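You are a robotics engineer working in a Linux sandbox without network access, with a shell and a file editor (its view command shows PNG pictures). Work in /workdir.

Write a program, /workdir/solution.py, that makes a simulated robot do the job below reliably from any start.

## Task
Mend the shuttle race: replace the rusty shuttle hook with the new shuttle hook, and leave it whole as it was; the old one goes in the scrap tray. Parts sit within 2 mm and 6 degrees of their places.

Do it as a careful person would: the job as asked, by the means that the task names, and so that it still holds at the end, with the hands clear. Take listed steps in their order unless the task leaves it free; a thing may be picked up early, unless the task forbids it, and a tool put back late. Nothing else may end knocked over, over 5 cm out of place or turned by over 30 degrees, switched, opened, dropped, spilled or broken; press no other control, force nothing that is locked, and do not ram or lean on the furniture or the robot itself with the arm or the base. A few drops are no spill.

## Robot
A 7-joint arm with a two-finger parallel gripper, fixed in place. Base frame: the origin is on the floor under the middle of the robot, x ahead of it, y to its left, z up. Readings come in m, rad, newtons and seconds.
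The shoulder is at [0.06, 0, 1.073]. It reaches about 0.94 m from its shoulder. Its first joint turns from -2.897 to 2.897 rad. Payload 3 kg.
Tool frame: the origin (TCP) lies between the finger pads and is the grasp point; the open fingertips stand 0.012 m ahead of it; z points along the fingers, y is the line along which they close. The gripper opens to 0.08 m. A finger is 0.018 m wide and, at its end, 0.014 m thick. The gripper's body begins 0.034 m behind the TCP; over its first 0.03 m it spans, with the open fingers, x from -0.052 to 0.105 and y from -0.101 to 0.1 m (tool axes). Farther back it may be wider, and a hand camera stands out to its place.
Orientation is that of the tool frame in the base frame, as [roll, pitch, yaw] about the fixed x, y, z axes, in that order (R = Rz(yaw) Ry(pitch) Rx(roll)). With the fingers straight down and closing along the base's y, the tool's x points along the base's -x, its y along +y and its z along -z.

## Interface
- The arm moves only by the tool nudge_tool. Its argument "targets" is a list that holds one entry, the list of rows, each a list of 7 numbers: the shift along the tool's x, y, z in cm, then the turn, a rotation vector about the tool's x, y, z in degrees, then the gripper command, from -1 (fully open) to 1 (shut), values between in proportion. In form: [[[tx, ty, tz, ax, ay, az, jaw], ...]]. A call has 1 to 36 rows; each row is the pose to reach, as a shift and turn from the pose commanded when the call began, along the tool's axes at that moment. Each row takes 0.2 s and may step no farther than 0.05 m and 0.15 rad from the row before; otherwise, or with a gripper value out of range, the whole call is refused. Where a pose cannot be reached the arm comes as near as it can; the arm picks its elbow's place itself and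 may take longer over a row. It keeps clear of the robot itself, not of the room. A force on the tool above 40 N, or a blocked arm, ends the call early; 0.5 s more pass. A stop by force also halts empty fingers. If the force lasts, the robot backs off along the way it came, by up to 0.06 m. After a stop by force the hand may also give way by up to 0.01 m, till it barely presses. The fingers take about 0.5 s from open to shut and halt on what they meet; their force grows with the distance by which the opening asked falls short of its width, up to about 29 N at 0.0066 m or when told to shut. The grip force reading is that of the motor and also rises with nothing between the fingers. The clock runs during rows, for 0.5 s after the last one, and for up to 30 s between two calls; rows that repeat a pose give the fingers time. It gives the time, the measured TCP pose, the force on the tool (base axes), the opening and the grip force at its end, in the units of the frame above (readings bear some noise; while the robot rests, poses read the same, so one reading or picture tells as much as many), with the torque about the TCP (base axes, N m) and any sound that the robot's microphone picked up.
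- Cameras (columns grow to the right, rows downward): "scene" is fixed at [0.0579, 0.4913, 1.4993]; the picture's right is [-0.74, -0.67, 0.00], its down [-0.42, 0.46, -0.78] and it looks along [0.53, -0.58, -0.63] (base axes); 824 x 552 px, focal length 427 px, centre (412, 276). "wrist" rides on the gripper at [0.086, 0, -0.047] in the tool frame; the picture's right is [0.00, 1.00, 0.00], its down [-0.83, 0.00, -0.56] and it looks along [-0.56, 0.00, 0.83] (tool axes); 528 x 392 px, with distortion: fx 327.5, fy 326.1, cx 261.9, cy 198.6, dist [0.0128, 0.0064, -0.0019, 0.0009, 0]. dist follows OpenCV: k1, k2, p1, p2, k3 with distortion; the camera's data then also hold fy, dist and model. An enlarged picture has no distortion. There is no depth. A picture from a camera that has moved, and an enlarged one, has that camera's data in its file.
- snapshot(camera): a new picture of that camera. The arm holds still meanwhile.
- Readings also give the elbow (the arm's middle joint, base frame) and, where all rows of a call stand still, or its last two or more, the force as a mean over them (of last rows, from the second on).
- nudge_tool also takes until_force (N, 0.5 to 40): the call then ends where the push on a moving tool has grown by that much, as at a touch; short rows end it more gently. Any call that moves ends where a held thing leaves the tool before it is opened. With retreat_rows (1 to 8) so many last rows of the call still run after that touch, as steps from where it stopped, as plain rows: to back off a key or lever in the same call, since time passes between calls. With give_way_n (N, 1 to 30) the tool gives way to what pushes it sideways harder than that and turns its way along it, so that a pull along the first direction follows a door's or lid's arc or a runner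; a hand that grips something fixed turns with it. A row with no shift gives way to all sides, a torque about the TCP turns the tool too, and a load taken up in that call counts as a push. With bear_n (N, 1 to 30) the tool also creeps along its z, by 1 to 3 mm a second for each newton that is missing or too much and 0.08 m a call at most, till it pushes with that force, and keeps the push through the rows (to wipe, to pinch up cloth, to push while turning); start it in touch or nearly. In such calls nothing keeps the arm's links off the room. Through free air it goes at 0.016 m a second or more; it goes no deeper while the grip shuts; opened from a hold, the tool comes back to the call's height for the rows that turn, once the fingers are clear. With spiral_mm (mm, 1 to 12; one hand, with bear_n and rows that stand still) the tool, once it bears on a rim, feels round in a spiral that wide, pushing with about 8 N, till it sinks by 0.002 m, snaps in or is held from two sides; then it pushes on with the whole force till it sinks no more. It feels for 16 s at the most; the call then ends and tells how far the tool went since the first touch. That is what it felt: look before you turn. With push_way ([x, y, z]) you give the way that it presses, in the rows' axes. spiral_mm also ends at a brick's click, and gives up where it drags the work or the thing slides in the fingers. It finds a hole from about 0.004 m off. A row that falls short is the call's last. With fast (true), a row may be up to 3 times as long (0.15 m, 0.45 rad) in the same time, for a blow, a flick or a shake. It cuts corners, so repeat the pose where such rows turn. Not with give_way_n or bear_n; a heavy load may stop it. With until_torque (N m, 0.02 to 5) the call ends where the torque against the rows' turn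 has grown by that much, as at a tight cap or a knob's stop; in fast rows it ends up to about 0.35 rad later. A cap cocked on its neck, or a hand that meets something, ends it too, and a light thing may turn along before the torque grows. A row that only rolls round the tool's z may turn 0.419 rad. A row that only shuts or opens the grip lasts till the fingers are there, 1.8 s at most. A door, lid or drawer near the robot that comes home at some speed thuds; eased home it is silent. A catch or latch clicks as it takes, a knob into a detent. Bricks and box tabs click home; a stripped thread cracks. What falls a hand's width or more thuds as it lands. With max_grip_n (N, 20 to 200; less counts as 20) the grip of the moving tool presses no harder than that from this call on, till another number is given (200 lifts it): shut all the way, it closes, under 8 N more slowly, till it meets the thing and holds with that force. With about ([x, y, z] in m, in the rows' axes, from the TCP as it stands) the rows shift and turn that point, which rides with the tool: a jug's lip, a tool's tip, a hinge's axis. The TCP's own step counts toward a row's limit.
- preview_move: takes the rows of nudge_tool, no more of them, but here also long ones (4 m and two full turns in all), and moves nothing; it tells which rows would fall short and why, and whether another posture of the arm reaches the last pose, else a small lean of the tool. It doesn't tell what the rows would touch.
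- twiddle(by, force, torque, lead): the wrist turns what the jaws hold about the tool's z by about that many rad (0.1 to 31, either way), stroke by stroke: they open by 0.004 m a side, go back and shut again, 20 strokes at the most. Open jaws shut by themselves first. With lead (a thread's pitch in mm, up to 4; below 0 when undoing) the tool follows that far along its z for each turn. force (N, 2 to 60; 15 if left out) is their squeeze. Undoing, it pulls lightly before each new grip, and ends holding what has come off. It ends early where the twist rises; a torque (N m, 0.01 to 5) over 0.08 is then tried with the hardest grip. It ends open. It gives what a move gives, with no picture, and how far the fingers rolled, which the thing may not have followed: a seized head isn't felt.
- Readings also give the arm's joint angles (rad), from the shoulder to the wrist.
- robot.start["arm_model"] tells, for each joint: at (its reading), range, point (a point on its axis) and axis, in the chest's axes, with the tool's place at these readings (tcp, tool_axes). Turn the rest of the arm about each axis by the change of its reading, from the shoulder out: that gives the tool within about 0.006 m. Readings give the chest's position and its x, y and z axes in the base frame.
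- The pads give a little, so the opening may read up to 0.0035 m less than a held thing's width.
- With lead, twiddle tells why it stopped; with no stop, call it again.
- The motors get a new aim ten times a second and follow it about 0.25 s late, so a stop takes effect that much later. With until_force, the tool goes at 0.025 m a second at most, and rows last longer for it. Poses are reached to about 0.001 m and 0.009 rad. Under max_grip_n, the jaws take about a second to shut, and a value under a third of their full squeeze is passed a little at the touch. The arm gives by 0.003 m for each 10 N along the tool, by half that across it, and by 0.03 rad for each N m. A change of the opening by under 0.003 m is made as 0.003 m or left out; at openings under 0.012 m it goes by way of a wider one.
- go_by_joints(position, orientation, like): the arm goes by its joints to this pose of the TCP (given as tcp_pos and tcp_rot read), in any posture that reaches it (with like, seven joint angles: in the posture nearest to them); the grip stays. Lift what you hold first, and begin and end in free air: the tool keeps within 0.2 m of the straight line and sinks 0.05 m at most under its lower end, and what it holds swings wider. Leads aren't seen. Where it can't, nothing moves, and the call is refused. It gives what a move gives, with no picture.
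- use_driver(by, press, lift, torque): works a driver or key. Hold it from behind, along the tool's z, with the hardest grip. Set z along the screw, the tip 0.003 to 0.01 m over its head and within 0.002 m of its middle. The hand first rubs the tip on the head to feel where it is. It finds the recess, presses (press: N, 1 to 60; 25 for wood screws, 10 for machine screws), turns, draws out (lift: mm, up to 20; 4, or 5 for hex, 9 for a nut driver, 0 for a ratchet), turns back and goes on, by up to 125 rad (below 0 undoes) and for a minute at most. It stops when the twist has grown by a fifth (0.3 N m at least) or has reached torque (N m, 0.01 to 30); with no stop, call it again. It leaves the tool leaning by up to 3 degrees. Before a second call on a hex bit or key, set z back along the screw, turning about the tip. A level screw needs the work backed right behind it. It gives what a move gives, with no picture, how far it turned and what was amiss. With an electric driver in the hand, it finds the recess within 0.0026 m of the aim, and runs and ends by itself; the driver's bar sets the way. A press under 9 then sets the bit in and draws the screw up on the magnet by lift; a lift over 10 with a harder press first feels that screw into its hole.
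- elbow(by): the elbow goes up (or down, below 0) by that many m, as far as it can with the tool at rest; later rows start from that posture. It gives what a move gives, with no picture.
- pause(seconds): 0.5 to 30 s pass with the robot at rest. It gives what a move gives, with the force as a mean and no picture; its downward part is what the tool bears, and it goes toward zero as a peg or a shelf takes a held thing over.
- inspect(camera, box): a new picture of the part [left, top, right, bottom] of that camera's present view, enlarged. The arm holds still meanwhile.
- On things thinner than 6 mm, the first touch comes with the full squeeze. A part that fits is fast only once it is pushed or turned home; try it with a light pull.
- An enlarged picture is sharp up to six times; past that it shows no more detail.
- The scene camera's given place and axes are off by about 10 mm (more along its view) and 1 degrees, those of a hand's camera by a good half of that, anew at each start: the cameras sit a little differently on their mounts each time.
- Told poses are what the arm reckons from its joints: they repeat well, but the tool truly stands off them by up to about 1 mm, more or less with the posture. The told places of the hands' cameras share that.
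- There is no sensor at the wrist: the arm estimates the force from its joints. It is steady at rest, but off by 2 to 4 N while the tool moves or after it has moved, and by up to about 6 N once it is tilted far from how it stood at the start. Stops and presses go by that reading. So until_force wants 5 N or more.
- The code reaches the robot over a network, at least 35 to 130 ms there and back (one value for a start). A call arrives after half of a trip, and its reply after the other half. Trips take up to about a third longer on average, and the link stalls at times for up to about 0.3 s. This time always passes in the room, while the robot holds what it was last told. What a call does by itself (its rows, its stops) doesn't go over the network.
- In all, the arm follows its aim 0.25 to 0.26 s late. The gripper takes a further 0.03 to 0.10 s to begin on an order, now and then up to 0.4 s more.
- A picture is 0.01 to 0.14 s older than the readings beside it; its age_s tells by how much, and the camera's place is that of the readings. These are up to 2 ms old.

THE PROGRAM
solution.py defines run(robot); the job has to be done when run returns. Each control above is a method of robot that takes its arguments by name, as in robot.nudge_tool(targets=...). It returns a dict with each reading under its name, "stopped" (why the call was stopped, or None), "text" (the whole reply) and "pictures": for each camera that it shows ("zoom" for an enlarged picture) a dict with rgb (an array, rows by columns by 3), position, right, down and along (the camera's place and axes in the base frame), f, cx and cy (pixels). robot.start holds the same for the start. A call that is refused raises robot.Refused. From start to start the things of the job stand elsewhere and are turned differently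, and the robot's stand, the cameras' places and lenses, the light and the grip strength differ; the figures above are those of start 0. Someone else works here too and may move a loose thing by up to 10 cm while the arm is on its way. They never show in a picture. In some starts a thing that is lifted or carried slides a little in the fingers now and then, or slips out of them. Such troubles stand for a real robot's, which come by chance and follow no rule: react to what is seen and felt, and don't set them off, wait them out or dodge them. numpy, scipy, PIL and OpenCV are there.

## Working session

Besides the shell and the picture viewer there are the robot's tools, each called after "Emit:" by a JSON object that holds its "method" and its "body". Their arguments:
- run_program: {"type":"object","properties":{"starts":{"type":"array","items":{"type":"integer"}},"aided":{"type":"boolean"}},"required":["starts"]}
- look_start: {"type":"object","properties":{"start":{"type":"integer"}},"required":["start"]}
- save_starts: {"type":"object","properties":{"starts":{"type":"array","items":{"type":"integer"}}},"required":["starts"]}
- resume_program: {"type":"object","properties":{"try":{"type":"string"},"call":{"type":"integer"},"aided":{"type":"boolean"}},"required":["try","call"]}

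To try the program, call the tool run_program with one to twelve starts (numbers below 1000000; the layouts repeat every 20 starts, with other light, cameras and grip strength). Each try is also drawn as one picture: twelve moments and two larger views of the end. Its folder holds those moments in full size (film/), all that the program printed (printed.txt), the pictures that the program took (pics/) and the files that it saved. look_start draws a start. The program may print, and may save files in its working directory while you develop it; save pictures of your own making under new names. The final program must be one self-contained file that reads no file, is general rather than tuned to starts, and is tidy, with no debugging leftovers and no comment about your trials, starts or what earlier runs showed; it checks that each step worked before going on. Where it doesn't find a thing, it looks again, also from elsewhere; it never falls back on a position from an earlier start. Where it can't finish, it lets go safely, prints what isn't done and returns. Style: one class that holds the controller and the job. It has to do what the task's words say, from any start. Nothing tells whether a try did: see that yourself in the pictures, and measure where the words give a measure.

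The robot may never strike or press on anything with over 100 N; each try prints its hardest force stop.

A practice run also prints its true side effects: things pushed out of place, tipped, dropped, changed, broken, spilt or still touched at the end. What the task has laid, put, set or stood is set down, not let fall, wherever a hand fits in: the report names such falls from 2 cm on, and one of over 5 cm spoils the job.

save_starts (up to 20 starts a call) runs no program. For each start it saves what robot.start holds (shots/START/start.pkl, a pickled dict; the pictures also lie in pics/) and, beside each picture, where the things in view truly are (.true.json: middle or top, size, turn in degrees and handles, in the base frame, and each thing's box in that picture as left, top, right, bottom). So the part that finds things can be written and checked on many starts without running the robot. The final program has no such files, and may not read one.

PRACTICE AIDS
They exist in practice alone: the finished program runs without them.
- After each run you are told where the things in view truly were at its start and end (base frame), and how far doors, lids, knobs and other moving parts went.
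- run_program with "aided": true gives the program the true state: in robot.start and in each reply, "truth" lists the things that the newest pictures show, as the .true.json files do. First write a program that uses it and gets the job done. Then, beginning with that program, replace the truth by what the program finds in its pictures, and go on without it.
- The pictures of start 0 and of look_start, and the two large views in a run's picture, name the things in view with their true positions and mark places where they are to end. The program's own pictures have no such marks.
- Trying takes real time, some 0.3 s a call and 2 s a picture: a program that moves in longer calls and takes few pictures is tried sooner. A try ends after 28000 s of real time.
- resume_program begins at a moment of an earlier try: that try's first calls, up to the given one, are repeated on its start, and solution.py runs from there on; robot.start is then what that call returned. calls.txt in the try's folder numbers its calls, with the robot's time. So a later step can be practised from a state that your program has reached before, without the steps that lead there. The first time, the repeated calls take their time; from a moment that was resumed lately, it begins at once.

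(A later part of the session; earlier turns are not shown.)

```bash
cd /workdir && sed -n 860,1270p solution.py
```

```text
        for depth in range(-15, 16, 5):
            for pose in self.scan(view, outline, view.tool @ PAD_FACE @ level(0, 0, depth), 30, count=2):
                start = self.to_camera(view, pose)
                shift, (match,) = self.align(lambda d: [(view, moved(start, [*d, 0, 0, 0]), outline)],
                                             [5, 5, 5], (1.5, 1, 0.6, 0.4, 0.3))
                face = moved(start, [*shift, 0, 0, 0])
                pad, steel = (self.sample(view, self.pixels(view, face, strip)[None]).mean(-1) for strip in strips)
                options.append((match * (steel > 1.5 * (pad + 5)).all(), face))
        match, face = max(options, key=lambda option: option[0])
        if match < 0.25:
            raise RuntimeError('the finger pads were not made out')
        self.lens = face @ inv(PAD_FACE)
        self.fingers(80)
        return view

    def calibrate(self, pad_views, race_views, reaches):
        """Fit the camera's mount and focal length, and the block's pose, to views of the pads and the whole race.

        Each view of the race starts from its own best fit; the shifts between the views are then fitted away.
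        """
        lens, block = self.lens, self.at['block']
        race = np.vstack([BLOCK] + [PARTS[name].outline + [0, 0, PARTS[name].seat, 0, 0, 0]
                                    for name in ('race ring', 'bobbin case')])
        shown = [race[self.unhidden(view, block, race)] for view in race_views]
        shifts = []
        for view in race_views:
            own, _ = self.best_fit(lambda start: self.refine(view, race, start, [3, 3, 1, 0.02, 0.02, 0.02]),
                                   [self.spot(view, 'block', block, 10, 0)[0]])
            shifts += list((own - block)[:3, 3])

        def changed(d):
            return (np.diag([1 + d[6] / 100, 1 + d[6] / 100, 1, 1]) @ moved(np.eye(4), d[:6]) @ lens,
                    moved(block, [*d[7:10], 0, 0, d[10]]))

        def sights(d):
            new_lens, new_block = changed(d)
            return ([(view, new_lens @ PAD_FACE, self.pad_outline(view.opening + d[11] * (view.opening < 70)))
                     for view in pad_views]
                    + [(view, new_lens @ inv(view.tool) @ level(*shift) @ new_block, outline)
                       for view, outline, shift in zip(race_views, shown, d[12:].reshape(-1, 3))])

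        spread = [3, 3, 3, 1, 1, 1, 0.1, 5, 5, 5, 2, 0.3] + [0.2] * len(shifts)
        change, matches = self.align(sights, spread, reaches, np.array([0] * 12 + shifts))
        if min(matches[len(pad_views):]) < 0.4 or abs(change[12:]).max() > 1.5:
            raise RuntimeError('the views of the race do not agree')
        self.lens, block = changed(change)
        self.set_block(block)
        self.table = block[2, 3]

    def find_race(self, view):
        """Find the whole race: the ring gives its place and the horn of the case its turn."""
        options = []
        for rise in (0, -15, 15):
            ring, ring_match = self.spot(view, 'race ring', self.upright(self.mat, 34 + rise), 220)
            case, _ = self.spot(view, 'bobbin case', ring @ level(0, 0, 4), 10)
            block, match = self.spot(view, 'block', case @ level(0, 0, -38), 10, 8)
            options.append(((match + ring_match) / 2 - abs(rise) / 300, block))
        match, block = max(options, key=lambda option: option[0])
        if match < 0.4:
            raise RuntimeError('the race was not found')
        self.at = {'block': block, **{name: block @ level(0, 0, PARTS[name].seat) for name in self.seated}}

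    def map_mat(self, views):
        """Chart the mat, and the tall things round it."""
        green, self.mat = 0, self.upright(self.mat, 0)
        for view in views:
            image, shown, _ = self.flat(view, self.mat, 260, 2)
            green = green | (self.is_green(image) & shown)
        green = cv2.morphologyEx(green.astype('u1'), cv2.MORPH_OPEN, np.ones((5, 5), 'u1'))
        _, labels, stats, _ = cv2.connectedComponentsWithStats(green)
        sizes = stats[:, 4] * (np.arange(len(stats)) > 0)
        outline = cv2.convexHull(np.argwhere((sizes > sizes.max() / 5)[labels])[:, ::-1].astype('i4'))
        self.free = cv2.fillConvexPoly(np.zeros_like(green), outline, 1)
        tall = self.tall_things(views, self.table)
        cells = (carried(inv(self.mat), tall)[:, :2] + 260) / 2
        self.tall = tall[[cv2.pointPolygonTest(outline, cell.tolist(), False) < 0 for cell in cells]]

    def over_support(self, pose):
        return any((abs((inv(self.at[name]) @ pose)[:2, 3]) < THINGS[name].outline[:, :2].max(0)).all()
                   for name in ('tray', 'block'))

    def search(self, view, name):
        """The best pose in a wide view for a thing on the mat, in the tray or on the block, and its match."""
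        yaw = yaw_of(self.at.get(name, self.mat))
        options = [self.spot(view, name, level(*self.mat[:2, 3], self.table, yaw), 240,
                             {'block': 85, 'tray': 90}.get(name, 180))]
        if name in PARTS:
            options = [] if self.over_support(options[0][0]) else options
            for support, height, radius in (('tray', TRAY_FLOOR, 40), ('block', PLATE_TOP, 55),
                                            ('block', PARTS[name].seat, 10), ('block', PARTS[name].rim, 15)):
                options.append(self.spot(view, name, level(*self.at[support][:2, 3], self.table + height, yaw), radius))
        return max(options, key=lambda fit: fit[1])

    def find_loose(self, views, name):
        """Search the views for a thing, also for a part tipped where it was lost, and add views till it is found."""
        fits = []
        for index in range(len(VIEWPOINTS)):
            if index == len(views):
                views.append(self.overview())
            fits.append(self.search(views[index], name))
            if index > 1 and name in PARTS and name in self.at:
                pose, match = self.spot_tipped(self.side_view(self.at[name], 90 + 90 * (index % 4)), name, 70)
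                fits.append((pose, match - 0.05))
            pose, match = max(fits, key=lambda fit: fit[1])
            if index and match > (0.5 if name == 'block' else 0.62):
                return self.set_block(pose) if name == 'block' else self.at.update({name: pose})
        raise RuntimeError(f'the {name} was not found')

    def survey(self):
        """Find the bench and the things on it, and calibrate the hand's camera."""
        self.lens, self.table = inv(MOUNT), BENCH_HEIGHT
        if self.behind_mast() or tilt_of(self.tool) > 5:
            self.pass_mast()
        self.find_mat()
        self.travel(self.overlook(self.mat[:2, 3], *VIEWPOINTS[0]))
        narrow = self.find_fingers()
        views = [self.overview() for _ in range(5)]
        self.find_race(views[0])
        self.calibrate([narrow, views[0]], views[:4], (3, 2, 1.5, 1, 0.6, 0.4, 0.3))
        self.map_mat(views)
        for name in ('tray', 'new hook'):
            self.find_loose(views, name)
        above = self.over(self.plan_grasp('bobbin case', 'mat'))
        inward = np.array(polar(1, self.bearing(above) + 180, 0))
        close = []
        for shift in (90 * inward + [0, 0, 110], 45 * inward, 22 * above[:3, 0] - [0, 0, 22], np.zeros(3)):
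            self.travel(level(*shift) @ above)
            close.append(self.look(self.at['block'] @ level(0, 0, 38), 48))
        self.measure_block(close[-1])
        self.calibrate([narrow, views[0]], close, (0.6, 0.4, 0.3, 0.3))

    # The job

    def approach(self, name, place):
        """Stand over a part as it will be gripped and measure it; gives the grasp."""
        self.travel(self.over(self.plan_grasp(name, place)))
        for _ in range(2):
            self.measure(name)
            grasp = self.plan_grasp(name, place)
            change = self.stance(self.over(grasp)) - self.stance(self.tool)
            if self.place_of(name) == place or max(norm(change[:3]), norm(change[3:])) < 12:
                break
            self.travel(self.over(grasp))
        return grasp

    def close_on(self, name, grasp):
        """Come down to a grasp by feel and shut the fingers gently."""
        self.fingers(PARTS[name].gape)
        if not self.move(level(0, 0, 16) @ grasp, 15) or not self.move(grasp, 4, feel=True):
            if self.tool[2, 3] > grasp[2, 3] + 2.5:
                raise RuntimeError(f'the fingers met something over the {name}')
        self.fingers(0, max_grip_n=20)

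    def shift_block(self, pose):
        """Take the block by the open race, as one takes the ring, and set it down at a pose nearby."""
        name, ring = 'race ring', PARTS['race ring']
        points, heading = self.obstacles(name, True), self.stance(self.tool)[3]
        grip = max((self.grip_on(ring, turn - 90, 0) for turn in ring.turns),
                   key=lambda grip: self.fitness(self.seat(name) @ grip, name, points)
                   - abs(self.stance(self.seat(name) @ grip)[3] - heading) / 150)
        self.travel(self.over(self.seat(name) @ grip))
        self.measure_block(self.look(self.seat(name), 45))
        self.close_on(name, self.seat(name) @ grip)
        goal = pose @ inv(self.at['block']) @ self.tool
        if self.opening > ring.width / 2 and self.rise(10, 1.5, max_grip_n=200):
            self.move(level(0, 0, 5) @ goal, 3)
            self.lower(self.tool[2, 3] - goal[2, 3] + 4)
            self.set_block(pose)
        self.fingers(ring.gape)
        self.move(self.over(self.tool), 10)
        self.measure_block(self.look(self.seat(name), 45))

    def pick(self, name, grasp):
        """Take a part, see how it sits in the fingers and lift it clear."""
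        part = PARTS[name]
        self.close_on(name, grasp)
        if abs(self.opening - part.width) > 2.5:
            self.fingers(part.gape)
            raise RuntimeError(f'the fingers missed the {name}')
        view = self.look(self.at[name] @ level(0, 0, 8), 32)
        self.held, self.grip, self.snapped = name, inv(self.tool) @ self.at[name], False
        self.grip[1, 3] = 0
        self.measure_hold(view, lifted=False)
        if not self.pull_free():
            self.let_go()
            raise RuntimeError(f'the {name} does not come off')
        if name in self.seated:
            self.seated.remove(name)
        if not self.rise(max(self.table + CARRY_HEIGHT + self.depth(self.tool) - self.tool[2, 3], 2), 6):
            raise RuntimeError(f'the {name} did not lift off')

    def pull_free(self):
        """Lift the held part a little, and put it back if the block comes with it. Tells whether it is free."""
        unloaded = self.force[2]
        for _ in range(3):
            self.rise(8.5, 1.5, max_grip_n=200)
            if unloaded - self.force[2] < 9:
                return True
            self.rise(-8.5, 3)
        return False

    def hover(self, pose):
        """Carry the held part over a pose; gives a view of both."""
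        self.travel(self.at_height(pose, self.table + CARRY_HEIGHT) @ inv(self.grip))
        middle = (pose[:3, 3] + (self.tool @ self.grip)[:3, 3] + [0, 0, 10]) / 2
        view = self.look(level(*middle), 25 + 0.6 * (self.table + CARRY_HEIGHT - pose[2, 3]))
        self.measure_hold(view)
        return view

    def let_go(self):
        name, self.held = self.held, None
        self.at[name] = self.tool @ self.grip
        self.fingers(PARTS[name].gape)
        self.move(self.over(self.tool), 10)

    def set_down(self, pose, slack=3.0):
        """Lower the held part to a pose on a flat support and let go, unless it stops more than slack short of it."""
        name, goal = self.held, pose @ inv(self.grip)
        if self.move(level(0, 0, 35) @ goal, 15) and self.move(level(0, 0, 4) @ goal, 5, feel=True):
            self.lower(self.tool[2, 3] - goal[2, 3] + 0.5)
        if self.tool[2, 3] > goal[2, 3] + slack:
            return False
        self.let_go()
        self.at[name] = self.upright(self.at[name], pose[2, 3] - self.table)
        return True

    def park(self):
        """Set the held part down on the mat, at a spot that is seen to be bare."""
        name, free, slack = self.held, self.free.copy(), 3.0
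        for _ in range(8):
            pose = self.plan_parking(name, free.copy())
            view = self.hover(pose)
            area = np.vstack([PARTS[name].outline * [share, share, 0, 1, 1, 1] for share in (0.4, 0.8, 1.1)])
            area = area[self.unhidden(view, pose, area, self.screens())]
            pixels = self.pixels(view, self.to_camera(view, pose), area)
            if not len(area) or self.is_green(self.sample(view, pixels[None])).mean() > 0.95:
                if self.set_down(pose, slack):
                    return
                slack += 10
            cell = np.rint((inv(self.mat) @ pose)[:2, 3] / 2).astype(int) + len(free) // 2
            cv2.circle(free, cell.tolist(), 10, 0, -1)
        raise RuntimeError(f'no bare spot was found for the {name}')

    def scrap(self):
        """Set the held part down in the middle of the scrap tray."""
        name = self.held
        for _ in range(3):
            middle, yaw = self.at['tray'][:2, 3], yaw_of(self.tool @ self.grip)
            points = self.obstacles(name)
            poses = {turn: level(*middle, self.table + TRAY_FLOOR, yaw + turn) for turn in range(-180, 180, 10)}
            pose = poses[max(poses, key=lambda turn: self.fitness(poses[turn] @ inv(self.grip), name, points)
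                             - abs(turn) / 40)]
            self.hover(pose)
            self.at['tray'], match = self.spot(self.look(), 'tray', self.at['tray'], 25, 15)
            if match < 0.4:
                raise RuntimeError('the scrap tray is not where it was')
            if norm(self.at['tray'][:2, 3] - middle) < 6 and self.set_down(pose, 6):
                return
        raise RuntimeError(f'the {name} does not go into the scrap tray')

    def line_up(self, pose):
        """Bring the held part to a pose as exactly as the arm allows."""
        self.move(pose @ inv(self.grip), 5, feel=True)
        for _ in range(3):
            if not self.measure_hold(self.look(pose @ level(0, 0, 8), 32)):
                raise RuntimeError(f'the {self.held} has shifted in the fingers')
            error = (pose - self.tool @ self.grip)[:3, 3] * [1, 1, 0]
            if norm(error) < 0.45:
                return
            self.nudge([level(*0.7 * error @ self.tool[:3, :3])])

    def off_seat(self):
        """How far the held part is from its seat, in the block's axes."""
        return (inv(self.seat(self.held)) @ self.tool @ self.grip)[:3, 3]

    def insert(self):
        """Set the held part into the race; after a miss it is measured anew and aimed a little to one side."""
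        name, part = self.held, PARTS[self.held]
        for x, y in ((0, 0), (0, 0), (0.4, -0.4), (-0.4, 0.4), (0.4, 0.4), (-0.4, -0.4)):
            self.measure_block(self.hover(self.seat(name)))
            if not self.fits_race(name, self.grip):
                return self.park()
            mouth = self.at['block'] @ level(0, HOOK_AIM if name == 'new hook' else 0, part.rim + 3)
            if name == 'bobbin case':
                mouth[:2, 3] = self.at['bobbin'][:2, 3]
            self.line_up(mouth @ level(x, y, 0))
            self.lower(self.off_seat()[2] + 1)
            if self.off_seat()[2] > 2.5 and part.press:
                self.nudge([np.eye(4)] * 2, bear_n=9, spiral_mm=3)
            if self.off_seat()[2] < 2.5:
                return self.settle()
            if not self.pull_free():
                self.let_go()
                raise RuntimeError(f'the {name} has jammed')
        raise RuntimeError(f'the {name} does not go into the race')

    def settle(self):
        """Let go of a part that has gone in; the case first draws the bobbin to the middle."""
        name = self.held
        if name == 'bobbin case' and norm(self.off_seat()[:2]) > 0.8 and not self.snapped:
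            self.rise(2.5, 1.5)
            self.line_up(level(0, 0, 3.5) @ self.seat(name))
            self.lower(4.5)
        self.let_go()
        self.at[name] = self.seat(name)
        self.seated.append(name)

    def press_home(self, name):
        """Push a snap fit home with both fingertips. Tells whether the part now holds as it should."""
        if not PARTS[name].press:
            return True
        opening, top = PARTS[name].press
        for _ in range(2):
            if not self.snapped:
                self.fingers(opening)
                self.move(level(*self.at[name][:3, 3] + [0, 0, top + 17], yaw_of(self.tool)) @ FINGERS_DOWN, 10)
                self.lower(5)
                self.nudge([np.eye(4)] * 8, bear_n=30, give_way_n=3)
                self.rise(30, 6)
        return self.snapped

    def deliver(self, place):
        """Take the held part to a place; one that is held unfit for the race is first set down to be taken anew."""
        if place == 'tray':
            self.scrap()
        elif place == 'race' and self.fits_race(self.held, self.grip):
            self.insert()
        else:
            self.park()

    def recover(self, name):
        """After a setback: get clear, set down what is held, and look over the whole mat again."""
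        if self.held:
            self.park()
        self.move(self.over(self.tool), 10)
        self.fingers(80)
        views = []
        for thing in ('block', 'tray'):
            self.find_loose(views, thing)
        if name not in self.seated:
            self.find_loose(views, name)

    def bring(self, name, place):
        """Bring a part to its place, and see that it lies there. A block that was set aside for it is set back."""
        trouble, home, self.failed_turns = None, None, []
        for _ in range(12):
            try:
                if trouble:
                    self.recover(name)
                    trouble = None
                grasp = self.approach(name, place)
                if self.place_of(name) == place and (place != 'race' or self.press_home(name)):
                    if home is None or not self.block_may_go(home):
                        return
                    aside, home = home, None
                else:
                    aside = self.plan_way_out(name, grasp)
                    home = self.at['block'] if home is None and aside is not None else home
                if aside is None:
                    self.pick(name, grasp)
                    self.deliver(place)
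                else:
                    self.shift_block(aside)
            except self.troubles as setback:
                trouble = setback
                self.failed_turns.append(self.turn)
                print(f'Setback: {setback}.')
        raise RuntimeError(trouble or f'the {name} does not come to rest in its place')

    def withdraw(self):
        """Set down whatever is still held and take the hand away."""
        if self.held:
            try:
                self.park()
            except self.troubles:
                if self.held:
                    self.lower(min(self.tool[2, 3] - self.table, 140), 4)
                    self.let_go()
        if self.mat is not None:
            self.move(self.at_height(self.tool, max(self.tool[2, 3], self.table + 100)), 10)
            self.travel(self.overlook(self.mat[:2, 3], -135))

    def prepare(self):
        """Survey the bench; each new attempt looks from other places."""
        for _ in range(3):
            try:
                return self.survey()
            except self.troubles as setback:
                print(f'Setback: {setback}.')
        raise RuntimeError('the bench was not made out')

    def mend(self):
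        """Do the steps in their order, and tell what is left if one can't be done."""
        left = list(STEPS)
        try:
            self.prepare()
            while left:
                self.bring(*left[0])
                left.pop(0)
            print('The new hook is in, the race is whole again and the rusty hook lies in the scrap tray.')
        except self.troubles as trouble:
            print(f'Stopped: {trouble}. Not done:', ', '.join(f'{name} to the {place}' for name, place in left))
        try:
            self.withdraw()
        except self.troubles as trouble:
            print(f'The hand could not withdraw: {trouble}.')


def run(robot):
    ShuttleRace(robot).mend()
```

Emit:
{"method": "run_program", "body": {"starts": [5012,5013,5014,5015,5016,5017,5018,5019,5020,5021,5022,5023]}}

```text
start 5012: the program ran to its end; ended at 371 s after 129 calls; force stops 0; side effects: none; picture: runs/060_start5012/film.png
truly, at the start (base frame, m): race block middle [0.199, 0.78, 0.804], turned 82.0 degrees; new shuttle hook middle [0.212, 0.616, 0.784], turned 93.0 degrees; race ring middle [0.199, 0.78, 0.816], turned 82.0 degrees; bobbin case middle [0.187, 0.782, 0.823], turned 82.0 degrees; rusty shuttle hook middle [0.195, 0.78, 0.82], turned 82.0 degrees; race scrap top [0.09, 0.653, 0.781], turned -80.0 degrees; lid middle [-0.17, 0.565, 0.844], turned -90.0 degrees; small jar middle [-0.17, 0.565, 0.811], turned -90.0 degrees; thread spool middle [-0.054, 0.568, 0.809], turned -9.0 degrees; thread spool middle [-0.054, 0.616, 0.809], turned -171.0 degrees; thread spool middle [-0.006, 0.616, 0.809], turned -88.0 degrees; button middle [-0.144, 0.637, 0.777], turned -87.0 degrees; button middle [-0.18, 0.638, 0.777], turned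 -40.0 degrees; thread spool middle [-0.054, 0.664, 0.809], turned -127.0 degrees
truly, at the end (base frame, m): race block middle [0.199, 0.78, 0.804], turned 82.0 degrees; new shuttle hook middle [0.212, 0.616, 0.784], turned 93.0 degrees; green bobbin middle [0.199, 0.78, 0.821], turned 83.0 degrees; race ring middle [0.199, 0.78, 0.816], turned 82.0 degrees; bobbin case middle [0.133, 0.738, 0.784], turned -165.0 degrees; rusty shuttle hook middle [0.195, 0.78, 0.82], turned 82.0 degrees; race scrap top [0.09, 0.653, 0.781], turned -80.0 degrees; scrap tray middle [0.09, 0.653, 0.787], turned -80.0 degrees; thread spool middle [-0.006, 0.616, 0.809], turned -88.0 degrees; thread spool middle [-0.006, 0.664, 0.809], turned -136.0 degrees; thread spool middle [-0.006, 0.712, 0.809], turned 18.0 degrees; thread spool middle [-0.054, 0.568, 0.809], turned -9.0 degrees; thread spool middle [-0.054, 0.616, 0.809], turned -171.0 degrees; thread spool middle [-0.054, 0.664, 0.809], turned -127.0 degrees; spool rack middle [-0.03, 0.64, 0.798], turned -90.0 degrees; thread spool middle [-0.054, 0.712, 0.809], turned 135.0 degrees
Setback: the bobbin case slipped out of the fingers.
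Setback: the bobbin case is not where it was.
Setback: the bobbin case is not where it was.
Setback: the bobbin case is not where it was.
Setback: the bobbin case is not where it was.
Setback: the bobbin case is not where it was.
Setback: the bobbin case is not where it was.
Setback: the bobbin case is not where it was.
Setback: the bobbin case is not where it was.
Setback: the bobbin case is not where it was.
Setback: the bobbin case is not where it was.
Setback: the bobbin case is not where it was.
Stopped: the bobbin case is not where it was. Not done: bobbin case to the mat, bobbin to the mat, race ring to the mat, rusty hook to the tray, new hook to the race, race ring to the race, bobbin to the race, bobbin case to the race

start 5013: the program ran to its end; ended at 276 s after 207 calls; force stops 0; side effects: none; picture: runs/060_start5013/film.png
truly, at the start (base frame, m): race block middle [0.16, 0.791, 0.804], turned 117.0 degrees; new shuttle hook middle [0.214, 0.6, 0.784], turned 69.0 degrees; race ring middle [0.16, 0.791, 0.816], turned 117.0 degrees; bobbin case middle [0.149, 0.785, 0.823], turned 117.0 degrees; rusty shuttle hook middle [0.156, 0.789, 0.82], turned 117.0 degrees; race scrap top [0.121, 0.613, 0.781], turned 75.0 degrees; lid middle [-0.17, 0.565, 0.844], turned -90.0 degrees; thread spool middle [-0.054, 0.568, 0.809], turned -9.0 degrees; small jar middle [-0.17, 0.565, 0.811], turned -90.0 degrees; thread spool middle [-0.054, 0.616, 0.809], turned -171.0 degrees; thread spool middle [-0.006, 0.616, 0.809], turned -88.0 degrees; thread spool middle [-0.054, 0.664, 0.809], turned -127.0 degrees; thread spool middle [-0.006, 0.664, 0.809], turned -136.0 degrees; button middle [-0.144, 0.637, 0.777], turned -87.0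 degrees; spool rack middle [-0.03, 0.64, 0.798], turned -90.0 degrees; button middle [-0.18, 0.638, 0.777], turned -40.0 degrees
truly, at the end (base frame, m): race block middle [0.16, 0.791, 0.804], turned 117.0 degrees; new shuttle hook middle [0.156, 0.789, 0.82], turned 117.0 degrees; race ring middle [0.16, 0.791, 0.816], turned 113.0 degrees; bobbin case middle [0.149, 0.785, 0.823], turned 117.0 degrees; rusty shuttle hook middle [0.116, 0.611, 0.788], turned 117.0 degrees; race scrap top [0.121, 0.613, 0.781], turned 75.0 degrees; scrap tray middle [0.121, 0.613, 0.787], turned 75.0 degrees; thread spool middle [-0.006, 0.616, 0.809], turned -88.0 degrees; thread spool middle [-0.006, 0.664, 0.809], turned -136.0 degrees; thread spool middle [-0.006, 0.712, 0.809], turned 18.0 degrees; thread spool middle [-0.054, 0.568, 0.809], turned -9.0 degrees; thread spool middle [-0.054, 0.616, 0.809], turned -171.0 degrees; thread spool middle [-0.054, 0.664, 0.809], turned -127.0 degrees; spool rack middle [-0.03, 0.64, 0.798], turned -90.0 degrees; thread spool middle [-0.054, 0.712, 0.809], turned 135.0 degrees; tailor's chalk middle [-0.019, 0.83, 0.778], turned -70.0 degrees
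The new hook is in, the race is whole again and the rusty hook lies in the scrap tray.

start 5014: the program ran to its end; ended at 419 s after 248 calls; force stops 0; side effects: none; picture: runs/060_start5014/film.png
truly, at the start (base frame, m): race block middle [0.132, 0.75, 0.804], turned 76.0 degrees; new shuttle hook middle [0.176, 0.637, 0.784], turned 123.0 degrees; race ring middle [0.132, 0.75, 0.816], turned 76.0 degrees; bobbin case middle [0.12, 0.753, 0.823], turned 76.0 degrees; rusty shuttle hook middle [0.128, 0.751, 0.82], turned 76.0 degrees; race scrap top [0.044, 0.604, 0.781], turned -4.0 degrees
truly, at the end (base frame, m): race block middle [0.132, 0.75, 0.804], turned 76.0 degrees; new shuttle hook middle [0.127, 0.751, 0.82], turned 77.0 degrees; race ring middle [0.132, 0.75, 0.816], turned 76.0 degrees; bobbin case middle [0.12, 0.753, 0.823], turned 75.0 degrees; rusty shuttle hook middle [0.041, 0.605, 0.788], turned 75.0 degrees; race scrap top [0.044, 0.604, 0.781], turned -4.0 degrees; scrap tray middle [0.044, 0.604, 0.787], turned -4.0 degrees; thread spool middle [-0.056, 0.566, 0.809], turned -88.0 degrees; thread spool middle [-0.056, 0.614, 0.809], turned -136.0 degrees; thread spool middle [-0.104, 0.518, 0.809], turned -9.0 degrees; thread spool middle [-0.056, 0.662, 0.809], turned 18.0 degrees; thread spool middle [-0.104, 0.566, 0.809], turned -171.0 degrees; thread spool middle [-0.104, 0.614, 0.809], turned -127.0 degrees; spool rack middle [-0.08, 0.59, 0.798], turned -90.0 degrees; thread spool middle [-0.104, 0.662, 0.809], turned 135.0 degrees; tailor's chalk middle [-0.069, 0.78, 0.778], turned -70.0 degrees
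Setback: the fingers missed the bobbin case.
Setback: the fingers met something over the bobbin case.
Setback: the hand met something on its way.
Setback: the hand met something on its way.
Setback: the hand met something on its way.
The new hook is in, the race is whole again and the rusty hook lies in the scrap tray.

start 5015: the program ran to its end; ended at 248 s after 193 calls; force stops 0; side effects: none; picture: runs/060_start5015/film.png
truly, at the start (base frame, m): race block middle [0.843, -0.1, 0.804], turned -2.0 degrees; new shuttle hook middle [0.718, -0.108, 0.784], turned -41.0 degrees; race ring middle [0.843, -0.1, 0.816], turned -2.0 degrees; bobbin case middle [0.843, -0.088, 0.823], turned -2.0 degrees; race scrap top [0.683, -0.01, 0.781], turned 0.0 degrees; lid middle [0.665, 0.27, 0.844], turned 180.0 degrees; small jar middle [0.665, 0.27, 0.811], turned 180.0 degrees; thread spool middle [0.668, 0.154, 0.809], turned -99.0 degrees; thread spool middle [0.716, 0.154, 0.809], turned 99.0 degrees; thread spool middle [0.716, 0.106, 0.809], turned -178.0 degrees
truly, at the end (base frame, m): race block middle [0.842, -0.1, 0.804], turned -2.0 degrees; new shuttle hook middle [0.842, -0.095, 0.82], turned -1.0 degrees; race ring middle [0.842, -0.1, 0.816], turned -2.0 degrees; bobbin case middle [0.842, -0.088, 0.823], turned -1.0 degrees; rusty shuttle hook middle [0.683, -0.004, 0.788], turned 0.0 degrees; race scrap top [0.683, -0.01, 0.781], turned 0.0 degrees; scrap tray middle [0.683, -0.01, 0.787], turned 0.0 degrees; thread spool middle [0.716, 0.106, 0.809], turned -178.0 degrees; thread spool middle [0.764, 0.106, 0.809], turned 134.0 degrees; thread spool middle [0.812, 0.106, 0.809], turned -72.0 degrees; thread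 spool middle [0.668, 0.154, 0.809], turned -99.0 degrees; thread spool middle [0.716, 0.154, 0.809], turned 99.0 degrees; thread spool middle [0.764, 0.154, 0.809], turned 143.0 degrees; spool rack middle [0.74, 0.13, 0.798], turned 180.0 degrees; thread spool middle [0.812, 0.154, 0.809], turned 45.0 degrees; lid middle [0.665, 0.27, 0.844], turned 180.0 degrees
The new hook is in, the race is whole again and the rusty hook lies in the scrap tray.

start 5016: the program ran to its end; ended at 306 s after 225 calls; force stops 0; side effects: none; picture: runs/060_start5016/film.png
truly, at the start (base frame, m): race block middle [0.165, 0.777, 0.804], turned 83.0 degrees; new shuttle hook middle [0.07, 0.716, 0.784], turned 24.0 degrees; race ring middle [0.165, 0.777, 0.816], turned 83.0 degrees; bobbin case middle [0.153, 0.778, 0.823], turned 83.0 degrees; rusty shuttle hook middle [0.161, 0.777, 0.82], turned 83.0 degrees; race scrap top [0.115, 0.612, 0.781], turned -166.0 degrees; lid middle [-0.17, 0.615, 0.844], turned -90.0 degrees; small jar middle [-0.17, 0.615, 0.811], turned -90.0 degrees; thread spool middle [-0.054, 0.618, 0.809], turned -9.0 degrees; button middle [-0.18, 0.688, 0.777], turned -40.0 degrees; button middle [-0.144, 0.687, 0.777], turned -87.0 degrees; thread spool middle [-0.054, 0.666, 0.809], turned -171.0 degrees; button middle [-0.182, 0.725, 0.777], turned -67.0 degrees; button middle [-0.142, 0.721, 0.777], turned -76.0 degrees; pink gingham square middle [-0.388, 0.748, 0.775], its own corners [[-0.506, 0.855, 0.776], [-0.496, 0.637, 0.776], [-0.276, 0.646, 0.776], [-0.286, 0.863, 0.777]], 100% lying open; button middle [-0.177, 0.758, 0.777], turned -48.0 degrees
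truly, at the end (base frame, m): race block middle [0.165, 0.776, 0.804], turned 83.0 degrees; new shuttle hook middle [0.161, 0.776, 0.82], turned 85.0 degrees; race ring middle [0.165, 0.776, 0.816], turned 83.0 degrees; bobbin case middle [0.153, 0.777, 0.823], turned 85.0 degrees; rusty shuttle hook middle [0.108, 0.612, 0.788], turned 83.0 degrees; race scrap top [0.115, 0.612, 0.781], turned -166.0 degrees; scrap tray middle [0.115, 0.612, 0.787], turned -166.0 degrees; thread spool middle [-0.006, 0.666, 0.809], turned -88.0 degrees; thread spool middle [-0.006, 0.714, 0.809], turned -136.0 degrees; thread spool middle [-0.054, 0.618, 0.809], turned -9.0 degrees; thread spool middle [-0.006, 0.762, 0.809], turned 18.0 degrees; thread spool middle [-0.054, 0.666, 0.809], turned -171.0 degrees; thread spool middle [-0.054, 0.714, 0.809], turned -127.0 degrees; spool rack middle [-0.03, 0.69, 0.798], turned -90.0 degrees; thread spool middle [-0.054, 0.762, 0.809], turned 135.0 degrees; lid middle [-0.17, 0.615, 0.844], turned -90.0 degrees
Setback: the fingers missed the bobbin.
The new hook is in, the race is whole again and the rusty hook lies in the scrap tray.

start 5017: the program ran to its end; ended at 272 s after 206 calls; force stops 0; side effects: none; picture: runs/060_start5017/film.png
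truly, at the start (base frame, m): race block middle [0.082, 0.78, 0.804], turned 43.0 degrees; new shuttle hook middle [0.112, 0.657, 0.784], turned -113.0 degrees; race ring middle [0.082, 0.78, 0.816], turned 43.0 degrees; bobbin case middle [0.074, 0.789, 0.823], turned 43.0 degrees; rusty shuttle hook middle [0.079, 0.783, 0.82], turned 43.0 degrees; race scrap top [0.01, 0.583, 0.781], turned 90.0 degrees; thread spool middle [-0.154, 0.568, 0.809], turned -9.0 degrees; thread spool middle [-0.106, 0.616, 0.809], turned -88.0 degrees; thread spool middle [-0.154, 0.616, 0.809], turned -171.0 degrees; scrap tray middle [0.01, 0.583, 0.787], turned 90.0 degrees; lid middle [-0.27, 0.565, 0.844], turned -90.0 degrees; thread spool middle [-0.106, 0.664, 0.809], turned -136.0 degrees; thread spool middle [-0.154, 0.664, 0.809], turned -127.0 degrees; spool rack middle [-0.13, 0.64, 0.798], turned -90.0 degrees; small jar middle [-0.27, 0.565, 0.811], turned -90.0 degrees; thread spool middle [-0.106, 0.712, 0.809], turned 18.0 degrees
truly, at the end (base frame, m): race block middle [0.082, 0.78, 0.804], turned 43.0 degrees; new shuttle hook middle [0.079, 0.783, 0.82], turned 45.0 degrees; race ring middle [0.082, 0.78, 0.816], turned 43.0 degrees; bobbin case middle [0.073, 0.789, 0.823], turned 45.0 degrees; rusty shuttle hook middle [0.005, 0.587, 0.788], turned 43.0 degrees; race scrap top [0.01, 0.583, 0.781], turned 90.0 degrees; scrap tray middle [0.01, 0.583, 0.787], turned 90.0 degrees; thread spool middle [-0.106, 0.616, 0.809], turned -88.0 degrees; thread spool middle [-0.106, 0.664, 0.809], turned -136.0 degrees; thread spool middle [-0.106, 0.712, 0.809], turned 18.0 degrees; thread spool middle [-0.154, 0.568, 0.809], turned -9.0 degrees; thread spool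 middle [-0.154, 0.616, 0.809], turned -171.0 degrees; thread spool middle [-0.154, 0.664, 0.809], turned -127.0 degrees; spool rack middle [-0.13, 0.64, 0.798], turned -90.0 degrees; thread spool middle [-0.154, 0.712, 0.809], turned 135.0 degrees; tailor's chalk middle [-0.119, 0.83, 0.778], turned -70.0 degrees
The new hook is in, the race is whole again and the rusty hook lies in the scrap tray.

start 5018: the program ran to its end; ended at 255 s after 206 calls; force stops 0; side effects: none; picture: runs/060_start5018/film.png
truly, at the start (base frame, m): race block middle [0.216, 0.69, 0.804], turned 61.0 degrees; new shuttle hook middle [0.276, 0.562, 0.784], turned 93.0 degrees; race ring middle [0.216, 0.69, 0.816], turned 61.0 degrees; bobbin case middle [0.205, 0.696, 0.823], turned 61.0 degrees; rusty shuttle hook middle [0.212, 0.692, 0.82], turned 61.0 degrees; race scrap top [0.16, 0.533, 0.781], turned 90.0 degrees; scrap tray middle [0.16, 0.533, 0.787], turned 90.0 degrees
truly, at the end (base frame, m): race block middle [0.216, 0.69, 0.804], turned 61.0 degrees; new shuttle hook middle [0.212, 0.692, 0.82], turned 61.0 degrees; race ring middle [0.216, 0.69, 0.816], turned 61.0 degrees; bobbin case middle [0.205, 0.695, 0.823], turned 61.0 degrees; rusty shuttle hook middle [0.154, 0.535, 0.788], turned 62.0 degrees; race scrap top [0.16, 0.533, 0.781], turned 90.0 degrees; scrap tray middle [0.16, 0.533, 0.787], turned 90.0 degrees; thread spool middle [0.044, 0.566, 0.809], turned -88.0 degrees; thread spool middle [0.044, 0.614, 0.809], turned -136.0 degrees; thread spool middle [-0.004, 0.518, 0.809], turned -9.0 degrees; thread spool middle [-0.004, 0.566, 0.809], turned -171.0 degrees; thread spool middle [0.044, 0.662, 0.809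], turned 18.0 degrees; thread spool middle [-0.004, 0.614, 0.809], turned -127.0 degrees; spool rack middle [0.02, 0.59, 0.798], turned -90.0 degrees; thread spool middle [-0.004, 0.662, 0.809], turned 135.0 degrees; button middle [-0.092, 0.621, 0.777], turned -76.0 degrees
Setback: the fingers met something over the race ring.
The new hook is in, the race is whole again and the rusty hook lies in the scrap tray.

start 5019: the program ran to its end; ended at 270 s after 208 calls; force stops 0; side effects: none; picture: runs/060_start5019/film.png
truly, at the start (base frame, m): race block middle [0.55, 0.579, 0.804], turned 40.0 degrees; new shuttle hook middle [0.58, 0.423, 0.784], turned 126.0 degrees; race ring middle [0.55, 0.579, 0.816], turned 40.0 degrees; bobbin case middle [0.543, 0.589, 0.823], turned 40.0 degrees; rusty shuttle hook middle [0.548, 0.583, 0.82], turned 40.0 degrees; race scrap top [0.449, 0.484, 0.781], turned 112.0 degrees; scrap tray middle [0.449, 0.484, 0.787], turned 112.0 degrees; thread spool middle [0.361, 0.581, 0.809], turned -133.0 degrees; thread spool middle [0.293, 0.581, 0.809], turned -54.0 degrees; thread spool middle [0.327, 0.615, 0.809], turned 144.0 degrees; thread spool middle [0.395, 0.615, 0.809], turned 179.0 degrees; spool rack middle [0.361, 0.615, 0.798], turned -135.0 degrees; thread spool middle [0.361, 0.649, 0.809], turned -172.0 degrees; lid middle [0.209, 0.661, 0.844], turned -135.0 degrees; thread spool middle [0.429, 0.649, 0.809], turned -27.0 degrees
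truly, at the end (base frame, m): race block middle [0.55, 0.579, 0.804], turned 39.0 degrees; new shuttle hook middle [0.548, 0.582, 0.82], turned 38.0 degrees; race ring middle [0.55, 0.579, 0.816], turned 41.0 degrees; bobbin case middle [0.542, 0.589, 0.823], turned 40.0 degrees; rusty shuttle hook middle [0.445, 0.489, 0.788], turned 29.0 degrees; race scrap top [0.449, 0.484, 0.781], turned 112.0 degrees; scrap tray middle [0.449, 0.484, 0.787], turned 112.0 degrees; thread spool middle [0.361, 0.581, 0.809], turned -133.0 degrees; thread spool middle [0.395, 0.615, 0.809], turned 179.0 degrees; thread spool middle [0.293, 0.581, 0.809], turned -54.0 degrees; thread spool middle [0.429, 0.649, 0.809], turned -27.0 degrees; thread spool middle [0.327, 0.615, 0.809], turned 144.0 degrees; thread spool middle [0.361, 0.649, 0.809], turned -172.0 degrees; spool rack middle [0.361, 0.615, 0.798], turned -135.0 degrees; thread spool middle [0.395, 0.683, 0.809], turned 90.0 degrees; lid middle [0.209, 0.661, 0.844], turned -135.0 degrees
Setback: the fingers missed the race ring.
The new hook is in, the race is whole again and the rusty hook lies in the scrap tray.

start 5020: the program ran to its end; ended at 324 s after 239 calls; force stops 0; side effects: none; picture: runs/060_start5020/film.png
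truly, at the start (base frame, m): race block middle [0.713, 0.443, 0.804], turned 74.0 degrees; new shuttle hook middle [0.785, 0.524, 0.784], turned 152.0 degrees; race ring middle [0.713, 0.443, 0.816], turned 74.0 degrees; bobbin case middle [0.701, 0.446, 0.823], turned 74.0 degrees; race scrap top [0.636, 0.325, 0.781], turned -72.0 degrees; thread spool middle [0.434, 0.511, 0.809], turned -54.0 degrees; thread spool middle [0.502, 0.511, 0.809], turned -133.0 degrees; scrap tray middle [0.636, 0.325, 0.787], turned -72.0 degrees; thread spool middle [0.468, 0.545, 0.809], turned 144.0 degrees; lid middle [0.35, 0.591, 0.844], turned -135.0 degrees; thread spool middle [0.536, 0.545, 0.809], turned 179.0 degrees; spool rack middle [0.502, 0.545, 0.798], turned -135.0 degrees; thread spool middle [0.502, 0.579, 0.809], turned -172.0 degrees; small jar middle [0.35, 0.591, 0.811], turned -135.0 degrees; thread spool middle [0.57, 0.579, 0.809], turned -27.0 degrees; thread spool middle [0.536, 0.612, 0.809], turned 90.0 degrees
truly, at the end (base frame, m): race block middle [0.712, 0.443, 0.804], turned 74.0 degrees; new shuttle hook middle [0.708, 0.444, 0.82], turned 73.0 degrees; race ring middle [0.712, 0.443, 0.816], turned 73.0 degrees; bobbin case middle [0.701, 0.446, 0.823], turned 74.0 degrees; rusty shuttle hook middle [0.63, 0.325, 0.788], turned 74.0 degrees; race scrap top [0.636, 0.325, 0.781], turned -72.0 degrees; scrap tray middle [0.636, 0.325, 0.787], turned -72.0 degrees; thread spool middle [0.502, 0.511, 0.809], turned -133.0 degrees; thread spool middle [0.536, 0.545, 0.809], turned 179.0 degrees; thread spool middle [0.57, 0.579, 0.809], turned -27.0 degrees; thread spool middle [0.468, 0.545, 0.809], turned 144.0 degrees; thread spool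 middle [0.434, 0.511, 0.809], turned -54.0 degrees; thread spool middle [0.502, 0.579, 0.809], turned -172.0 degrees; spool rack middle [0.502, 0.545, 0.798], turned -135.0 degrees; thread spool middle [0.536, 0.612, 0.809], turned 90.0 degrees; lid middle [0.35, 0.591, 0.844], turned -135.0 degrees
The new hook is in, the race is whole again and the rusty hook lies in the scrap tray.

start 5021: the program ran to its end; ended at 283 s after 219 calls; force stops 0; side effects: none; picture: runs/060_start5021/film.png
truly, at the start (base frame, m): race block middle [0.093, 0.782, 0.804], turned 59.0 degrees; new shuttle hook middle [0.093, 0.669, 0.784], turned 36.0 degrees; race ring middle [0.093, 0.782, 0.816], turned 59.0 degrees; bobbin case middle [0.082, 0.788, 0.823], turned 59.0 degrees; rusty shuttle hook middle [0.089, 0.784, 0.82], turned 59.0 degrees; race scrap top [0.06, 0.583, 0.781], turned 90.0 degrees
truly, at the end (base frame, m): race block middle [0.093, 0.782, 0.804], turned 59.0 degrees; new shuttle hook middle [0.089, 0.784, 0.82], turned 59.0 degrees; race ring middle [0.093, 0.782, 0.816], turned 58.0 degrees; bobbin case middle [0.082, 0.788, 0.823], turned 61.0 degrees; rusty shuttle hook middle [0.055, 0.585, 0.788], turned 59.0 degrees; race scrap top [0.06, 0.583, 0.781], turned 90.0 degrees; scrap tray middle [0.06, 0.583, 0.787], turned 90.0 degrees; thread spool middle [-0.056, 0.616, 0.809], turned -88.0 degrees; thread spool middle [-0.056, 0.664, 0.809], turned -136.0 degrees; thread spool middle [-0.056, 0.712, 0.809], turned 18.0 degrees; thread spool middle [-0.104, 0.568, 0.809], turned -9.0 degrees; thread spool middle [-0.104, 0.616, 0.809], turned -171.0 degrees; thread spool middle [-0.104, 0.664, 0.809],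 turned -127.0 degrees; spool rack middle [-0.08, 0.64, 0.798], turned -90.0 degrees; thread spool middle [-0.104, 0.712, 0.809], turned 135.0 degrees; tailor's chalk middle [-0.069, 0.83, 0.778], turned -70.0 degrees
Setback: the fingers missed the bobbin case.
The new hook is in, the race is whole again and the rusty hook lies in the scrap tray.

start 5022: the program ran to its end; ended at 301 s after 233 calls; force stops 0; side effects: none; picture: runs/060_start5022/film.png
truly, at the start (base frame, m): race block middle [0.023, 0.701, 0.804], turned 99.0 degrees; new shuttle hook middle [0.018, 0.822, 0.784], turned -125.0 degrees; race ring middle [0.023, 0.701, 0.816], turned 99.0 degrees; bobbin case middle [0.011, 0.699, 0.823], turned 99.0 degrees; rusty shuttle hook middle [0.019, 0.7, 0.82], turned 99.0 degrees; race scrap top [0.069, 0.567, 0.781], turned 148.0 degrees; lid middle [-0.27, 0.565, 0.844], turned -90.0 degrees; small jar middle [-0.27, 0.565, 0.811], turned -90.0 degrees; thread spool middle [-0.154, 0.568, 0.809], turned -9.0 degrees; thread spool middle [-0.154, 0.616, 0.809], turned -171.0 degrees; thread spool middle [-0.106, 0.616, 0.809], turned -88.0 degrees; button middle [-0.28, 0.638, 0.777], turned -40.0 degrees; button middle [-0.244, 0.637, 0.777], turned -87.0 degrees; thread spool middle [-0.154, 0.664, 0.809], turned -127.0 degrees
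truly, at the end (base frame, m): race block middle [0.023, 0.7, 0.804], turned 100.0 degrees; new shuttle hook middle [0.018, 0.699, 0.82], turned 100.0 degrees; race ring middle [0.023, 0.7, 0.816], turned 99.0 degrees; bobbin case middle [0.011, 0.698, 0.823], turned 101.0 degrees; rusty shuttle hook middle [0.063, 0.562, 0.788], turned 101.0 degrees; race scrap top [0.069, 0.567, 0.781], turned 148.0 degrees; scrap tray middle [0.069, 0.567, 0.787], turned 148.0 degrees; thread spool middle [-0.106, 0.616, 0.809], turned -88.0 degrees; thread spool middle [-0.106, 0.664, 0.809], turned -136.0 degrees; thread spool middle [-0.154, 0.568, 0.809], turned -9.0 degrees; thread spool middle [-0.106, 0.712, 0.809], turned 18.0 degrees; thread spool middle [-0.154, 0.616, 0.809], turned -171.0 degrees; thread spool middle [-0.154, 0.664, 0.809], turned -127.0 degrees; spool rack middle [-0.13, 0.64, 0.798], turned -90.0 degrees; thread spool middle [-0.154, 0.712, 0.809], turned 135.0 degrees; lid middle [-0.27, 0.565, 0.844], turned -90.0 degrees
The new hook is in, the race is whole again and the rusty hook lies in the scrap tray.

start 5023: the program ran to its end; ended at 252 s after 185 calls; force stops 0; side effects: none; picture: runs/060_start5023/film.png
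truly, at the start (base frame, m): race block middle [0.186, 0.732, 0.804], turned 56.0 degrees; new shuttle hook middle [0.233, 0.495, 0.784], turned -91.0 degrees; race ring middle [0.186, 0.732, 0.816], turned 56.0 degrees; bobbin case middle [0.176, 0.739, 0.823], turned 56.0 degrees; rusty shuttle hook middle [0.182, 0.734, 0.82], turned 56.0 degrees; race scrap top [0.177, 0.569, 0.781], turned 0.0 degrees; scrap tray middle [0.177, 0.569, 0.787], turned 0.0 degrees; thread spool middle [-0.006, 0.566, 0.809], turned -88.0 degrees; thread spool middle [-0.054, 0.518, 0.809], turned -9.0 degrees; thread spool middle [-0.006, 0.614, 0.809], turned -136.0 degrees; thread spool middle [-0.054, 0.566, 0.809], turned -171.0 degrees; spool rack middle [-0.03, 0.59, 0.798], turned -90.0 degrees; thread spool middle [-0.006, 0.662, 0.809], turned 18.0 degrees; thread spool middle [-0.054, 0.614, 0.809], turned -127.0 degrees
truly, at the end (base frame, m): race block middle [0.186, 0.732, 0.804], turned 56.0 degrees; new shuttle hook middle [0.182, 0.734, 0.82], turned 57.0 degrees; race ring middle [0.186, 0.732, 0.816], turned 56.0 degrees; bobbin case middle [0.175, 0.738, 0.823], turned 58.0 degrees; rusty shuttle hook middle [0.173, 0.568, 0.788], turned 56.0 degrees; race scrap top [0.177, 0.569, 0.781], turned 0.0 degrees; scrap tray middle [0.177, 0.569, 0.787], turned 0.0 degrees; thread spool middle [-0.006, 0.566, 0.809], turned -88.0 degrees; thread spool middle [-0.006, 0.614, 0.809], turned -136.0 degrees; thread spool middle [-0.054, 0.518, 0.809], turned -9.0 degrees; thread spool middle [-0.054, 0.566, 0.809], turned -171.0 degrees; thread spool middle [-0.006, 0.662, 0.809], turned 18.0 degrees; thread spool middle [-0.054, 0.614, 0.809], turned -127.0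 degrees; spool rack middle [-0.03, 0.59, 0.798], turned -90.0 degrees; thread spool middle [-0.054, 0.662, 0.809], turned 135.0 degrees; lid middle [-0.17, 0.515, 0.844], turned -90.0 degrees
The new hook is in, the race is whole again and the rusty hook lies in the scrap tray.
```

```bash
cd /workdir && ls runs/060_start5012 runs/060_start5012/pics | head -120; sed -n 1,200p runs/060_start5012/calls.txt | cut -c1-200 | sed -n 30,75p
```

```text
runs/060_start5012:
calls.txt
film
film.png
pics
printed.txt
solution.py

runs/060_start5012/pics:
000_scene.json
000_scene.png
000_wrist.json
000_wrist.png
010_zoom.json
010_zoom.png
014_zoom.json
014_zoom.png
016_zoom.json
016_zoom.png
018_zoom.json
018_zoom.png
020_zoom.json
020_zoom.png
023_zoom.json
023_zoom.png
026_zoom.json
026_zoom.png
028_zoom.json
028_zoom.png
030_zoom.json
030_zoom.png
032_zoom.json
032_zoom.png
035_zoom.json
035_zoom.png
041_zoom.json
041_zoom.png
050_zoom.json
050_zoom.png
052_zoom.json
052_zoom.png
055_zoom.json
055_zoom.png
059_zoom.json
059_zoom.png
063_zoom.json
063_zoom.png
066_zoom.json
066_zoom.png
068_zoom.json
068_zoom.png
071_zoom.json
071_zoom.png
075_zoom.json
075_zoom.png
077_zoom.json
077_zoom.png
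080_zoom.json
080_zoom.png
083_zoom.json
083_zoom.png
088_zoom.json
088_zoom.png
091_zoom.json
091_zoom.png
093_zoom.json
093_zoom.png
097_zoom.json
097_zoom.png
099_zoom.json
099_zoom.png
102_zoom.json
102_zoom.png
106_zoom.json
106_zoom.png
108_zoom.json
108_zoom.png
111_zoom.json
111_zoom.png
115_zoom.json
115_zoom.png
117_zoom.json
117_zoom.png
119_zoom.json
119_zoom.png
123_zoom.json
123_zoom.png
125_zoom.json
125_zoom.png
127_zoom.json
127_zoom.png
131_zoom.json
131_zoom.png
133_zoom.json
133_zoom.png
137_zoom.json
137_zoom.png
142_zoom.json
142_zoom.png
144_zoom.json
144_zoom.png
146_zoom.json
146_zoom.png
150_zoom.json
150_zoom.png
152_zoom.json
152_zoom.png
155_zoom.json
155_zoom.png
30 42.0 s nudge_tool
31 43.1 s nudge_tool
32 44.8 s nudge_tool
33 46.7 s nudge_tool
34 46.8 s inspect
35 49.2 s nudge_tool
36 50.4 s nudge_tool
37 52.0 s nudge_tool
38 53.6 s nudge_tool
39 55.0 s nudge_tool
40 58.4 s nudge_tool
41 58.5 s inspect
42 61.1 s nudge_tool
43 61.1 s inspect
44 69.1 s nudge_tool
45 69.2 s inspect
46 80.4 s nudge_tool
47 85.1 s nudge_tool
48 85.2 s inspect
49 96.6 s nudge_tool
50 100.1 s nudge_tool
51 100.2 s inspect
52 102.9 s nudge_tool
53 103.0 s inspect
54 105.8 s nudge_tool
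55 105.9 s inspect
56 112.6 s nudge_tool
57 112.7 s inspect
58 123.7 s nudge_tool
59 125.9 s nudge_tool
60 126.1 s inspect
61 127.8 s nudge_tool
62 127.8 s inspect
63 139.1 s nudge_tool
64 139.2 s inspect
65 151.0 s nudge_tool
66 151.1 s inspect
67 161.6 s nudge_tool
68 167.1 s nudge_tool
69 168.7 s nudge_tool
70 168.8 s inspect
71 171.1 s nudge_tool
72 171.2 s inspect
73 179.3 s nudge_tool
74 179.3 s inspect
75 189.9 s nudge_tool
```

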